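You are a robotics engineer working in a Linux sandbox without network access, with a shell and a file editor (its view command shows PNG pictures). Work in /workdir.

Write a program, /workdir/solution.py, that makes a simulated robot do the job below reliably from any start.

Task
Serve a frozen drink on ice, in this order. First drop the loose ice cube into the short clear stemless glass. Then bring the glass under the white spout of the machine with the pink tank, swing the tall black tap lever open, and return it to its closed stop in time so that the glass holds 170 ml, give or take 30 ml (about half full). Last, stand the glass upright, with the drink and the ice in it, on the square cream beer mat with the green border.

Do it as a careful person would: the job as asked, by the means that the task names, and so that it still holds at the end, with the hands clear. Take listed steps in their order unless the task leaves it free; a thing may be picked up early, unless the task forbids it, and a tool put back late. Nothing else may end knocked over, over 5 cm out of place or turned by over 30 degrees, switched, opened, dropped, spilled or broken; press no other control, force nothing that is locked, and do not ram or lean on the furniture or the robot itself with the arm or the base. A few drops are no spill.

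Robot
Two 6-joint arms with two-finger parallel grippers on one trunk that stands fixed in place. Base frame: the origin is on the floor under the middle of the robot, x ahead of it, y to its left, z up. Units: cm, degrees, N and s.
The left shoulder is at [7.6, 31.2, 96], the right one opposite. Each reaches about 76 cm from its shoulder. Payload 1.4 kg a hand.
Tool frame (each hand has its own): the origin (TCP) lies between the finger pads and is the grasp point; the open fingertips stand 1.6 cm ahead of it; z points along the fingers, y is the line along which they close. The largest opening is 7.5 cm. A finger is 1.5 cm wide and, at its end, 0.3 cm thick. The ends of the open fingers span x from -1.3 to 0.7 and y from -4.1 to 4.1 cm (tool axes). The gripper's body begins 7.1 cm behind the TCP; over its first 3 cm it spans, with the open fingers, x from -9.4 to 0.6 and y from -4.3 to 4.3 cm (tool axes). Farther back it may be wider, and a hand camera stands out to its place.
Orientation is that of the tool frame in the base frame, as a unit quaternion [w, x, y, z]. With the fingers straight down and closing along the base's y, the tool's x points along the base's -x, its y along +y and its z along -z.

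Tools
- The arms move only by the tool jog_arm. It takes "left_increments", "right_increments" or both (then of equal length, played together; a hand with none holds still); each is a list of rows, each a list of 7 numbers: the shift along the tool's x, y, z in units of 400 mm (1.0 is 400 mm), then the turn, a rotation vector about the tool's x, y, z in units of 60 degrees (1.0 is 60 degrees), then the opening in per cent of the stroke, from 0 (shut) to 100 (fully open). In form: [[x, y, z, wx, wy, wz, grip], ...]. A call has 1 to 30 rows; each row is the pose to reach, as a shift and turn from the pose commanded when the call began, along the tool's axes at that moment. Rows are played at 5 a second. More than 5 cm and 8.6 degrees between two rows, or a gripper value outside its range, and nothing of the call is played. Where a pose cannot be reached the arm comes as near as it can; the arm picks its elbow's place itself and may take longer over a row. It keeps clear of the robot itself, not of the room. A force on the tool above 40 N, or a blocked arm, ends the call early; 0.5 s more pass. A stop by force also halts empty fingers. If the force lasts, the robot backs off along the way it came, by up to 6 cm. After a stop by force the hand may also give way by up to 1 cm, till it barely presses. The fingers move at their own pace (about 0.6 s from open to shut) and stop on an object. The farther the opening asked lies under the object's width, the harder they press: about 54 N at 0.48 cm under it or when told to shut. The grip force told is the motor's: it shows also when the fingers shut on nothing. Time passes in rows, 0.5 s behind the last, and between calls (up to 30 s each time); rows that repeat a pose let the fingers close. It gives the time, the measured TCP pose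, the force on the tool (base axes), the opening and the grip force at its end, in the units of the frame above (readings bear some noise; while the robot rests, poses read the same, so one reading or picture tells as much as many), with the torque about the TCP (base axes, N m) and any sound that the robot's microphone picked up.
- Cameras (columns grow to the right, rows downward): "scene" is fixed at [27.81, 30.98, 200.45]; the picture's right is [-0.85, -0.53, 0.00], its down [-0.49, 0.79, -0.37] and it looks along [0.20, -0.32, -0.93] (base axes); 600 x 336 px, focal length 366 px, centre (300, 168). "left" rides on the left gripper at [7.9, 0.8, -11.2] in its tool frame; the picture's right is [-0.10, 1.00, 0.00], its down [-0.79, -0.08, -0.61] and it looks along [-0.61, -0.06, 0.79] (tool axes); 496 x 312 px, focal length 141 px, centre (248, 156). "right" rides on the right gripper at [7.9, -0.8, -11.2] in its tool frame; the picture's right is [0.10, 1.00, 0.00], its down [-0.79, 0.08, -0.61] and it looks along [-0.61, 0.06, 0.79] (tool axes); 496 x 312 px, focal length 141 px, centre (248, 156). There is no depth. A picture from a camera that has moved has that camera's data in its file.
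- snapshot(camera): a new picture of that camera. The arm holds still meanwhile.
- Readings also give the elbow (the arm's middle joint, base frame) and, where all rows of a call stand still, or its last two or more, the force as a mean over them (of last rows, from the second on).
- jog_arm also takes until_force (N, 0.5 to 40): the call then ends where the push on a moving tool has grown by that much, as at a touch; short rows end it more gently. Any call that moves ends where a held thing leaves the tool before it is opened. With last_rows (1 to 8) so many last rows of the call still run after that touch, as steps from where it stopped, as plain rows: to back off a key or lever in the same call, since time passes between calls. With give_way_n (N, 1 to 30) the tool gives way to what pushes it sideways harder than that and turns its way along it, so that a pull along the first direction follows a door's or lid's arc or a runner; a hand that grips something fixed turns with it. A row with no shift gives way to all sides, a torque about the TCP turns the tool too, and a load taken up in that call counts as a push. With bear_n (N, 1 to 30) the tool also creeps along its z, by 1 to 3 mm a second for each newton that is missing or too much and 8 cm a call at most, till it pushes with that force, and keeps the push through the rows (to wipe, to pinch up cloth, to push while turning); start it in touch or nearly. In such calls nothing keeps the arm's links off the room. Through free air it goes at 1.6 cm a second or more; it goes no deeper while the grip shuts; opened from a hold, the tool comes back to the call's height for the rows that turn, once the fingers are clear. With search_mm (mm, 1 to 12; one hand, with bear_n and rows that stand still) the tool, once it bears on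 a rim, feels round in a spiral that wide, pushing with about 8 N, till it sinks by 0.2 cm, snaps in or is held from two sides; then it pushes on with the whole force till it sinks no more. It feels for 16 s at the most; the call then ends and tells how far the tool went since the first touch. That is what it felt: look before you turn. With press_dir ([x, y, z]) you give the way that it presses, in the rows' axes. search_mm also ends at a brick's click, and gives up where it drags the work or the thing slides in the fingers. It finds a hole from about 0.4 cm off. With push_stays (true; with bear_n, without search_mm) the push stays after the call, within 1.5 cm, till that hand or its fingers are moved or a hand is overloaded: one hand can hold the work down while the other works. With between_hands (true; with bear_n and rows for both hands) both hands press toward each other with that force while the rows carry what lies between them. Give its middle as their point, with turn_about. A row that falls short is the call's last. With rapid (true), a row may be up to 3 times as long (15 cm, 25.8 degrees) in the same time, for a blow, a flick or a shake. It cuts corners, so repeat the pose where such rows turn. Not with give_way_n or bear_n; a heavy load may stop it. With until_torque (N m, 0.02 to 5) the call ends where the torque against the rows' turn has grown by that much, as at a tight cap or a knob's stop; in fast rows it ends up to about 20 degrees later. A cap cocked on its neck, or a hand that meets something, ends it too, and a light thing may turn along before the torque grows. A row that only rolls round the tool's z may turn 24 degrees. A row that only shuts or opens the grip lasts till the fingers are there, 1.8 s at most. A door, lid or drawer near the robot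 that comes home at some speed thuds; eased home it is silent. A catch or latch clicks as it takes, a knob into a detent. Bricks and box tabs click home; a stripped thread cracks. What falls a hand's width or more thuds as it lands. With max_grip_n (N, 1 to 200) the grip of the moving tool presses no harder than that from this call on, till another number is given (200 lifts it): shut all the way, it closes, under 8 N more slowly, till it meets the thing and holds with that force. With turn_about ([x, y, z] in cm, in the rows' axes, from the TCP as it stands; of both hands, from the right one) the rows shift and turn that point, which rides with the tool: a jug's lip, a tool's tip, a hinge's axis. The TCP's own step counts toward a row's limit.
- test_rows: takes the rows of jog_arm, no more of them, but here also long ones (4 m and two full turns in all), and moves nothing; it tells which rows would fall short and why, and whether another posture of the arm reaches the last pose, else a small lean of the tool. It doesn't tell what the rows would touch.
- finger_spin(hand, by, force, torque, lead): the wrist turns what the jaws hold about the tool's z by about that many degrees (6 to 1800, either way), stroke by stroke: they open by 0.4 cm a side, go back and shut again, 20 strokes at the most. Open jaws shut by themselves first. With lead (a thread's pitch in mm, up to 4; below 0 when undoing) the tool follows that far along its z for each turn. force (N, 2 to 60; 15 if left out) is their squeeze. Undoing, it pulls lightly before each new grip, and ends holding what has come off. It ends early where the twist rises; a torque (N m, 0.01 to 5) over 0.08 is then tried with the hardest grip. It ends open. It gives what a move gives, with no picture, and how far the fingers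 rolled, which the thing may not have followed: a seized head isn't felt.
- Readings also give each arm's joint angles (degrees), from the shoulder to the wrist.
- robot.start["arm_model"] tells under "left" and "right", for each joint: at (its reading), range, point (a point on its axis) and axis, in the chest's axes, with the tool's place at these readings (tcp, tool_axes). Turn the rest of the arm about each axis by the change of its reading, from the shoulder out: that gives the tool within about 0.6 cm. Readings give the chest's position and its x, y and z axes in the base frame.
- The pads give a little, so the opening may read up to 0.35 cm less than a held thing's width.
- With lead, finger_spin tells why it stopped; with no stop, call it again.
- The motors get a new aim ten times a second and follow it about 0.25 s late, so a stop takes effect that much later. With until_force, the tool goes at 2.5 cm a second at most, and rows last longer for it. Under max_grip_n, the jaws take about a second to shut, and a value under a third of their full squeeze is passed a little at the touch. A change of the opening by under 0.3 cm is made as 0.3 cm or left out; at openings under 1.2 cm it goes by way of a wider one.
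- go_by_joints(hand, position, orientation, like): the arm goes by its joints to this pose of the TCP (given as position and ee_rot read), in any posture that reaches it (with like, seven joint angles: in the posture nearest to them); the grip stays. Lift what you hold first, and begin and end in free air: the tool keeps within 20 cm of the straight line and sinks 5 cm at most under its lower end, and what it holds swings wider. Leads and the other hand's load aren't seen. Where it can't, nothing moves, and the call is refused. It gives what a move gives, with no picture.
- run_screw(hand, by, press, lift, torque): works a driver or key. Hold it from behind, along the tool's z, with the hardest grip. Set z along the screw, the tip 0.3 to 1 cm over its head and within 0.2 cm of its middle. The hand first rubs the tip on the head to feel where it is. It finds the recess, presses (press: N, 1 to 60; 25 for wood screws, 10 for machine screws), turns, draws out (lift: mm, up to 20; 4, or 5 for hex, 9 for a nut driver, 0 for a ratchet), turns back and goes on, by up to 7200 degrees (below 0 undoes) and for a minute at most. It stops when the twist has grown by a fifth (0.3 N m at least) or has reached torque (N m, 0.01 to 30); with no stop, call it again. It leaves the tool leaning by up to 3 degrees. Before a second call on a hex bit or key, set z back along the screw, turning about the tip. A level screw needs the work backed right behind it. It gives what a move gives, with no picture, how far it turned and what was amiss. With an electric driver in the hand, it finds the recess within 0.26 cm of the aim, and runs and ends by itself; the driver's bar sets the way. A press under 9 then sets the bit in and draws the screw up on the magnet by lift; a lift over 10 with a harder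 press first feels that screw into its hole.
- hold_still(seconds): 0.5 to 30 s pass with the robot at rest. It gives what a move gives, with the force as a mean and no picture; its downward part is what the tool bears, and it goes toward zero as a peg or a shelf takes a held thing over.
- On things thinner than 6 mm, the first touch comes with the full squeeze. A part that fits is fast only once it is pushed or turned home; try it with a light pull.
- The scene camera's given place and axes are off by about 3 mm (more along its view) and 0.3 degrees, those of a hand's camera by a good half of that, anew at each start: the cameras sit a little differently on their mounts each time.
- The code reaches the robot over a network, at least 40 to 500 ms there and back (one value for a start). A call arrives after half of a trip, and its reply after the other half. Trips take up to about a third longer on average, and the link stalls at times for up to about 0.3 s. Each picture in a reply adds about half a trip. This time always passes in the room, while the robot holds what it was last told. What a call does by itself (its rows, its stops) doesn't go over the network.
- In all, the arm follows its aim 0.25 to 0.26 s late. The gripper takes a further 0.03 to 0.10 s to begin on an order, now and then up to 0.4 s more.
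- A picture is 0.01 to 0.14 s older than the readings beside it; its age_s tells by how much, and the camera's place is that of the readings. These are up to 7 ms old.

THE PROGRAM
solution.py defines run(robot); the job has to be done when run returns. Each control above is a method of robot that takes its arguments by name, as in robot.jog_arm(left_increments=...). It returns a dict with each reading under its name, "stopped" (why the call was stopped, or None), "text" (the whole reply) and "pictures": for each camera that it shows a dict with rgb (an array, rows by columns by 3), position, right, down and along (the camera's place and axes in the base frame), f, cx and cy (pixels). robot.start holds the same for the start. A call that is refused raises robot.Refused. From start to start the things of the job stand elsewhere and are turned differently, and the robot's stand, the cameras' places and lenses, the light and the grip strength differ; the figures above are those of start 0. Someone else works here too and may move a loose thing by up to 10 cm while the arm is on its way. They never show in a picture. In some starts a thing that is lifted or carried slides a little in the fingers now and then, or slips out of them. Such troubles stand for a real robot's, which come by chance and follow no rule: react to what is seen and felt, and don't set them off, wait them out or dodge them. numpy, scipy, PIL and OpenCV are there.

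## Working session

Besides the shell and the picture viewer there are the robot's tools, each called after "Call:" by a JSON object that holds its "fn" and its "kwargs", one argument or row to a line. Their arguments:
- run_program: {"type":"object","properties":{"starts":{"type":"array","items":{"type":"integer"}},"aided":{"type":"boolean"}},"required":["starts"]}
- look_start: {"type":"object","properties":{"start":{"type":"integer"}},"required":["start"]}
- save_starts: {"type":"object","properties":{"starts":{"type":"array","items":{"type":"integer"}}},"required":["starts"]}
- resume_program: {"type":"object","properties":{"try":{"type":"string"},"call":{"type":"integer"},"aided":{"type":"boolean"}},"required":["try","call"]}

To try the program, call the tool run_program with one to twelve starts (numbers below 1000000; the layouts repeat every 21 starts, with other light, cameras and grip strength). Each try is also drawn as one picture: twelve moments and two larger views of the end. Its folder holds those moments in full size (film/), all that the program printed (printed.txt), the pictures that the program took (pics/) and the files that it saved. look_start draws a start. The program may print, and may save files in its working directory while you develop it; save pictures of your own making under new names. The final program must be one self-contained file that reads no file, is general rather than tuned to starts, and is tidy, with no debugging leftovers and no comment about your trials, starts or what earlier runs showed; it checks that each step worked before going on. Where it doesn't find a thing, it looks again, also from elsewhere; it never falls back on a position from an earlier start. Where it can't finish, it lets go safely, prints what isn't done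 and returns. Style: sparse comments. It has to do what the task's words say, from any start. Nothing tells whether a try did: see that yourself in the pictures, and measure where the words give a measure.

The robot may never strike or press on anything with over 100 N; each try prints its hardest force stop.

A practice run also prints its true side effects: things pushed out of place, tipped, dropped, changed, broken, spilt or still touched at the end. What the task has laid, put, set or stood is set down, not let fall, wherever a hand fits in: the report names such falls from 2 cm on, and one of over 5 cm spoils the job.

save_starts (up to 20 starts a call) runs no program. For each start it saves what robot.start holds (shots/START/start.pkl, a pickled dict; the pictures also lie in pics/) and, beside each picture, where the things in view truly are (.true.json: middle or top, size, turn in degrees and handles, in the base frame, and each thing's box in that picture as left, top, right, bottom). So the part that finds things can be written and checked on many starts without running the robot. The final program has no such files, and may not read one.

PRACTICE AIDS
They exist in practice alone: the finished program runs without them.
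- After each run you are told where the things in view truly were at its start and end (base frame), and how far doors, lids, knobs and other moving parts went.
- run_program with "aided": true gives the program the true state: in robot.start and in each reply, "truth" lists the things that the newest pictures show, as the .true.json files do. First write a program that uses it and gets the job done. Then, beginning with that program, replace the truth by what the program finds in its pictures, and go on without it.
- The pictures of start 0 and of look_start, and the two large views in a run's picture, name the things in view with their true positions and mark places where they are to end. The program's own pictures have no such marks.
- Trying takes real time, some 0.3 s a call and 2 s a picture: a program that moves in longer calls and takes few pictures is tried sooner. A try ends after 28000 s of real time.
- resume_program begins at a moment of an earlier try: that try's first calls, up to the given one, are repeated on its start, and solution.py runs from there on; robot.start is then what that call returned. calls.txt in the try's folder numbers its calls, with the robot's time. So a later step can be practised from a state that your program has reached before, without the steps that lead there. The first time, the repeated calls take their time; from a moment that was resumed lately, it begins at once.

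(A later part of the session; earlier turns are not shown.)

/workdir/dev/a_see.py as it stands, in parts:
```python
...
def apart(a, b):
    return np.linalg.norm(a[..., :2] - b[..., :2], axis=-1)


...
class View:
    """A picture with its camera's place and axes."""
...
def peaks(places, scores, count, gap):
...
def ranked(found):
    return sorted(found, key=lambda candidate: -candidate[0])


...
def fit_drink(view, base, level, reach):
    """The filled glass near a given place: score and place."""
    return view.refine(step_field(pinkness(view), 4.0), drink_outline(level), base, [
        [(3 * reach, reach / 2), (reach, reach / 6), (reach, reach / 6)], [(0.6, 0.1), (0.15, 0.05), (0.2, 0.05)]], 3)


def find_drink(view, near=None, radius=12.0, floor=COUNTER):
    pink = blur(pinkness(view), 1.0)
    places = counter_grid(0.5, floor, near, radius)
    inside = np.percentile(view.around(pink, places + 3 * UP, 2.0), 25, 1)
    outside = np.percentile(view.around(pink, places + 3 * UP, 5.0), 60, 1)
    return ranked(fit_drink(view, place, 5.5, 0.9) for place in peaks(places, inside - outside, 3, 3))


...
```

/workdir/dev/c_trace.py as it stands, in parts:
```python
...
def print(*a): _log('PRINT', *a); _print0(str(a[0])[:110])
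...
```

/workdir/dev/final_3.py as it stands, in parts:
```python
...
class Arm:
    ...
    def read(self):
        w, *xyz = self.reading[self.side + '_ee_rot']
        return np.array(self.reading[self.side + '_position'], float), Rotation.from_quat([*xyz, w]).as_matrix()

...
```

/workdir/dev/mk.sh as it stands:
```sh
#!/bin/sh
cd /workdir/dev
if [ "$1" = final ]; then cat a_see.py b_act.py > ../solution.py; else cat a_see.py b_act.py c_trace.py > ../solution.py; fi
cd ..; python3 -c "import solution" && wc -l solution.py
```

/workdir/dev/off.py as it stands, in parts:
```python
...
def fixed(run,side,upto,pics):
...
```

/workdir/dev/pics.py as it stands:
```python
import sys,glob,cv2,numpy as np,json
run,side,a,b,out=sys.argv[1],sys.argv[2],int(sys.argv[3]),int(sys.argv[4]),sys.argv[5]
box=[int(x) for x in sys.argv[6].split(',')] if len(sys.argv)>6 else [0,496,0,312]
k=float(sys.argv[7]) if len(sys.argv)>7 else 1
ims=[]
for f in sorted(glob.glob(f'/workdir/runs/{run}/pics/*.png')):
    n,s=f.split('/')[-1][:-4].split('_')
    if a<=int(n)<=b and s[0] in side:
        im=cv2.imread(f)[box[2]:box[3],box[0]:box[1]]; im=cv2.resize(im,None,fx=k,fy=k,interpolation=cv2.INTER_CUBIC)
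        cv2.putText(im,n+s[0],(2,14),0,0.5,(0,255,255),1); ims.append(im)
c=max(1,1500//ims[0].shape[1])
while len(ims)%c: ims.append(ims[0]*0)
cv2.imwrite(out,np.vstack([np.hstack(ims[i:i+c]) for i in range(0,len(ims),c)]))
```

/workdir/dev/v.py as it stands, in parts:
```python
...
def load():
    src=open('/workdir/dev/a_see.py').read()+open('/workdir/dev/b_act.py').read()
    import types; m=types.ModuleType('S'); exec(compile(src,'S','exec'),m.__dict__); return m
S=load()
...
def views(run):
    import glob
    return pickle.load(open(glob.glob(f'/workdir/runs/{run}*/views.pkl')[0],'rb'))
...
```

View /workdir/out/b.png

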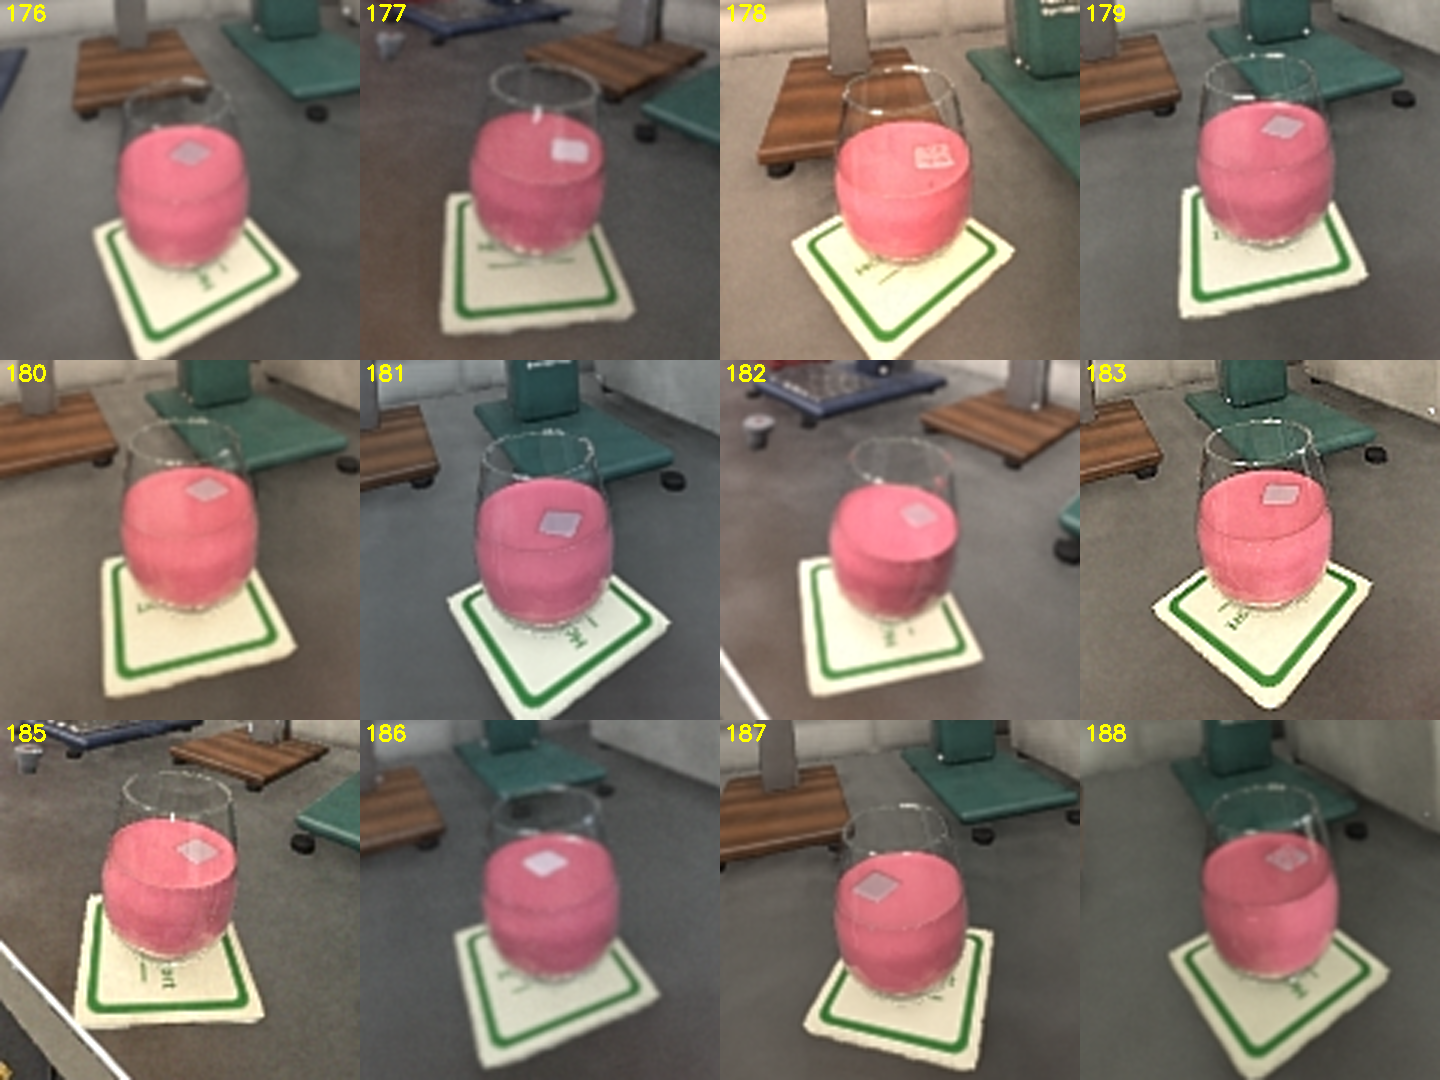

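View /workdir/out/a.png

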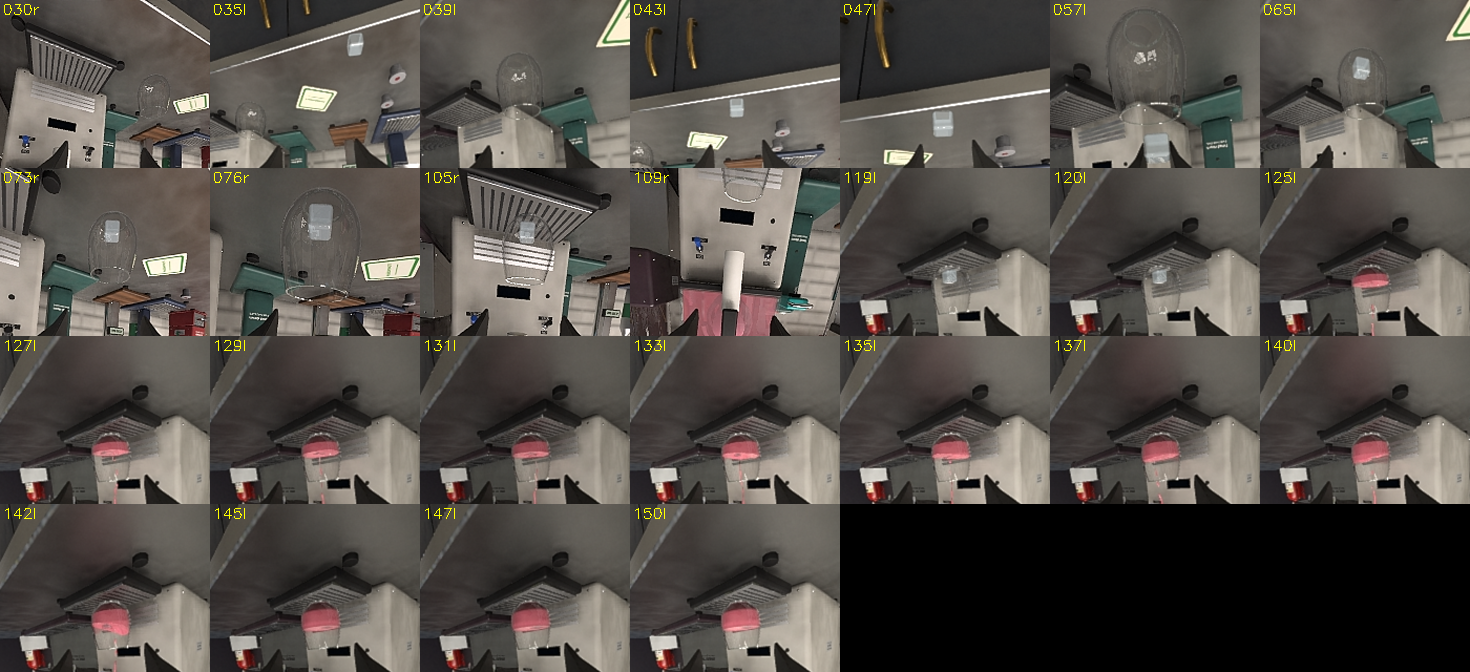

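```bash
cd /workdir && python3 dev/pics.py 058_start187 r 185 228 out/a.png 98,398,0,200 1.2 && cd dev && cat v.py | head -20 && cat > t9.py <<'EOF'
from off import *
np.set_printoptions(precision=2,suppress=True,linewidth=200)
near=np.array([61.7,-18.8,93.])
for n,v in fixed('058_start187','right',228,[185,189,192,205,208,212,225,228]):
    print(n,v.eye,[(round(s,2),p) for s,p in S.find_drink(v,near,12.0,93.)])
    print('    from the expected place', S.fit_drink(v,near,5.5,0.9))
EOF
python3 t9.py
```

```text
import pickle,sys,cv2,numpy as np
sys.path.insert(0,'/workdir')
import importlib.util
def load():
    src=open('/workdir/dev/a_see.py').read()+open('/workdir/dev/b_act.py').read()
    import types; m=types.ModuleType('S'); exec(compile(src,'S','exec'),m.__dict__); return m
S=load()
np.set_printoptions(precision=2,suppress=True,linewidth=200)
def views(run):
    import glob
    return pickle.load(open(glob.glob(f'/workdir/runs/{run}*/views.pkl')[0],'rb'))
def crop(v,x0,x1,y0,y1,k=4,gamma=1.0,grid=10,marks=()):
    im=v['pic']['rgb'][...,::-1]
    im=(255*(im/255.)**gamma).astype(np.uint8)
    im=cv2.resize(im[y0:y1,x0:x1],None,fx=k,fy=k,interpolation=cv2.INTER_CUBIC)
    if grid:
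        for x in range((x0//grid+1)*grid,x1,grid):
            cv2.line(im,(int((x-x0+.5)*k),0),(int((x-x0+.5)*k),6),(0,255,255),1)
            if x%(2*grid)==0: cv2.putText(im,str(x),(int((x-x0+.5)*k)-12,18),0,0.4,(0,255,255),1)
        for y in range((y0//grid+1)*grid,y1,grid):
185 [ 36.81 -24.09 107.67] [(np.float64(0.79), array([ 61.49, -18.26,  93.65])), (np.float64(0.79), array([ 61.35, -18.2 ,  93.74])), (np.float64(0.53), array([ 69.96, -14.76,  91.06]))]
    from the expected place (np.float64(0.7912220092924178), array([ 61.49, -18.23,  93.65]))
189 [ 40.3  -23.04 107.84] [(np.float64(0.77), array([ 61.22, -18.36,  93.85])), (np.float64(0.57), array([ 63.25, -17.33,  92.64])), (np.float64(0.51), array([ 63.5 , -17.81,  94.24]))]
    from the expected place (np.float64(0.7709545299665245), array([ 61.34, -18.36,  93.77]))
192 [ 36.43 -24.29 107.46] [(np.float64(0.62), array([ 64.04, -17.44,  92.22])), (np.float64(0.5), array([ 69.94, -14.99,  91.18])), (np.float64(0.41), array([ 64.96, -18.29,  94.11]))]
    from the expected place (np.float64(0.7774644485112236), array([ 61.47, -18.54,  93.73]))
205 [ 39.61 -23.28 107.66] [(np.float64(0.73), array([ 61.13, -18.2 ,  93.87])), (np.float64(0.62), array([ 62.17, -17.78,  93.31])), (np.float64(0.38), array([ 64.82, -18.2 ,  93.8 ]))]
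    from the expected place (np.float64(0.7655488945278385), array([ 61.4 , -18.3 ,  93.72]))
208 [ 36.52 -24.17 107.7 ] [(np.float64(0.63), array([ 65.6 , -17.07,  91.23])), (np.float64(0.59), array([ 63.23, -17.6 ,  92.93])), (np.float64(0.39), array([ 70.23, -17.85,  91.79]))]
    from the expected place (np.float64(0.7670690875319109), array([ 61.45, -18.5 ,  93.69]))
212 [ 39.97 -23.24 107.57] [(np.float64(0.74), array([ 61.14, -18.2 ,  93.87])), (np.float64(0.46), array([ 68.  , -15.31,  90.85])), (np.float64(0.39), array([ 64.4 , -18.19,  94.01]))]
    from the expected place (np.float64(0.770673634184356), array([ 61.32, -18.32,  93.77]))
225 [ 34.97 -24.55 110.14] [(np.float64(0.77), array([ 61.25, -18.25,  93.74])), (np.float64(0.62), array([ 63.25, -17.32,  92.62])), (np.float64(0.35), array([ 68.82, -17.44,  91.45]))]
    from the expected place (np.float64(0.7705853214188004), array([ 61.04, -18.33,  93.9 ]))
228 [ 44.05 -22.71 101.82] [(np.float64(0.52), array([ 66.91, -15.68,  91.73])), (np.float64(0.45), array([ 68.74, -14.66,  91.44])), (np.float64(0.42), array([ 73.89, -12.12,  91.36]))]
    from the expected place (np.float64(0.719698063972506), array([ 61.31, -18.48,  93.83]))
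```

View /workdir/out/a.png

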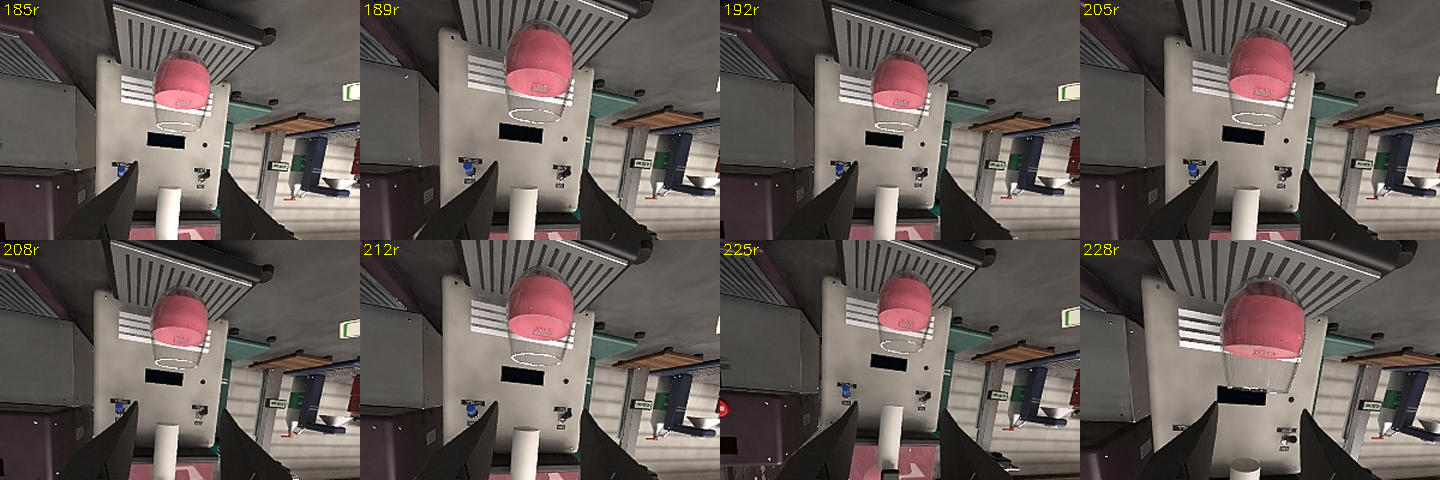

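```bash
cd /workdir && cp dev/a_see.py dev/a_see.bak2 && python3 - <<'EOF'
p='dev/a_see.py'
s=open(p).read()
old="    return ranked(fit_drink(view, place, 5.5, 0.9) for place in peaks(places, inside - outside, 3, 3))\n"
new='''    found = [(0.0, place) for place in peaks(places, inside - outside, 3, 3)]
    for _ in range(3):  # a pink patch tells little of its distance, so the fit may have far to go
        found = [fit_drink(view, place, 5.5, 0.9) for _, place in found]
    return ranked(found)
'''
assert old in s
open(p,'w').write(s.replace(old,new))
EOF
cd dev && cat > t10.py <<'EOF'
from off import *
import importlib.util, time
sp=importlib.util.spec_from_file_location('O','/workdir/dev/final_3.py'); O=importlib.util.module_from_spec(sp); sp.loader.exec_module(O)
E=[];N=[]
for f in sorted(glob.glob('/workdir/runs/0[3-5]*/views.pkl')):
    for r in pickle.load(open(f,'rb')):
        if not ('serve' in r['who'] and r['who'].startswith('sight_glass') and 'glass' in r['T']): continue
        g=np.array(r['T']['glass'][0])-[0,0,4.6]
        if (r['T']['glass'][1] or 0)>10: continue
        v=S.View(r['pic']); near=g+[.3,-.2,0]
        t=time.process_time()
        a=O.find_drink(v,near,12.0,round(g[2]))[0]; b=S.find_drink(v,near,12.0,round(g[2]))[0]
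        E.append([a[0],S.apart(a[1],g),b[0],S.apart(b[1],g),time.process_time()-t])
        if max(E[-1][1],E[-1][3])>1.6: print(f.split('/')[-2],r['n'],r['side'],np.array(E[-1]))
E=np.array(E); print(len(E)); print(np.percentile(E,[0,50,90,99,100],axis=0))
near=np.array([61.7,-18.8,93.])
for n,v in fixed('058_start187','right',228,[185,189,192,205,208,212,225]): print(n,S.find_drink(v,near,12.0,93.)[0])
EOF
python3 t10.py
```

```text
045_start134 161 right [0.66 2.85 0.79 0.35 0.3 ]
045_start134 169 right [0.68 1.78 0.79 0.33 0.3 ]
050_start130 193 right [0.62 4.25 0.8  0.69 0.3 ]
174
[[0.61 0.01 0.75 0.01 0.25]
 [0.81 0.54 0.81 0.52 0.3 ]
 [0.84 0.96 0.84 0.87 0.41]
 [0.85 2.07 0.85 1.18 0.44]
 [0.85 4.25 0.85 1.23 0.45]]
185 (np.float64(0.791213248747), array([ 61.49, -18.26,  93.65]))
189 (np.float64(0.7707710787154027), array([ 61.38, -18.36,  93.76]))
192 (np.float64(0.7773748840286988), array([ 61.41, -18.56,  93.76]))
205 (np.float64(0.7659484508070674), array([ 61.34, -18.3 ,  93.78]))
208 (np.float64(0.7676744458861172), array([ 61.4 , -18.51,  93.73]))
212 (np.float64(0.7714958966809856), array([ 61.26, -18.33,  93.83]))
225 (np.float64(0.7712370642032841), array([ 61.24, -18.25,  93.76]))
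```

```bash
cd /workdir && sh dev/mk.sh final && awk 'length>120' solution.py && python3 -c "import solution" && cp solution.py dev/final_4.py && diff dev/final_3.py solution.py
```

```text
1258 solution.py
364c364,367
<     return ranked(fit_drink(view, place, 5.5, 0.9) for place in peaks(places, inside - outside, 3, 3))
---
>     found = [(0.0, place) for place in peaks(places, inside - outside, 3, 3)]
>     for _ in range(3):  # a pink patch tells little of its distance, so the fit may have far to go
>         found = [fit_drink(view, place, 5.5, 0.9) for _, place in found]
>     return ranked(found)
```

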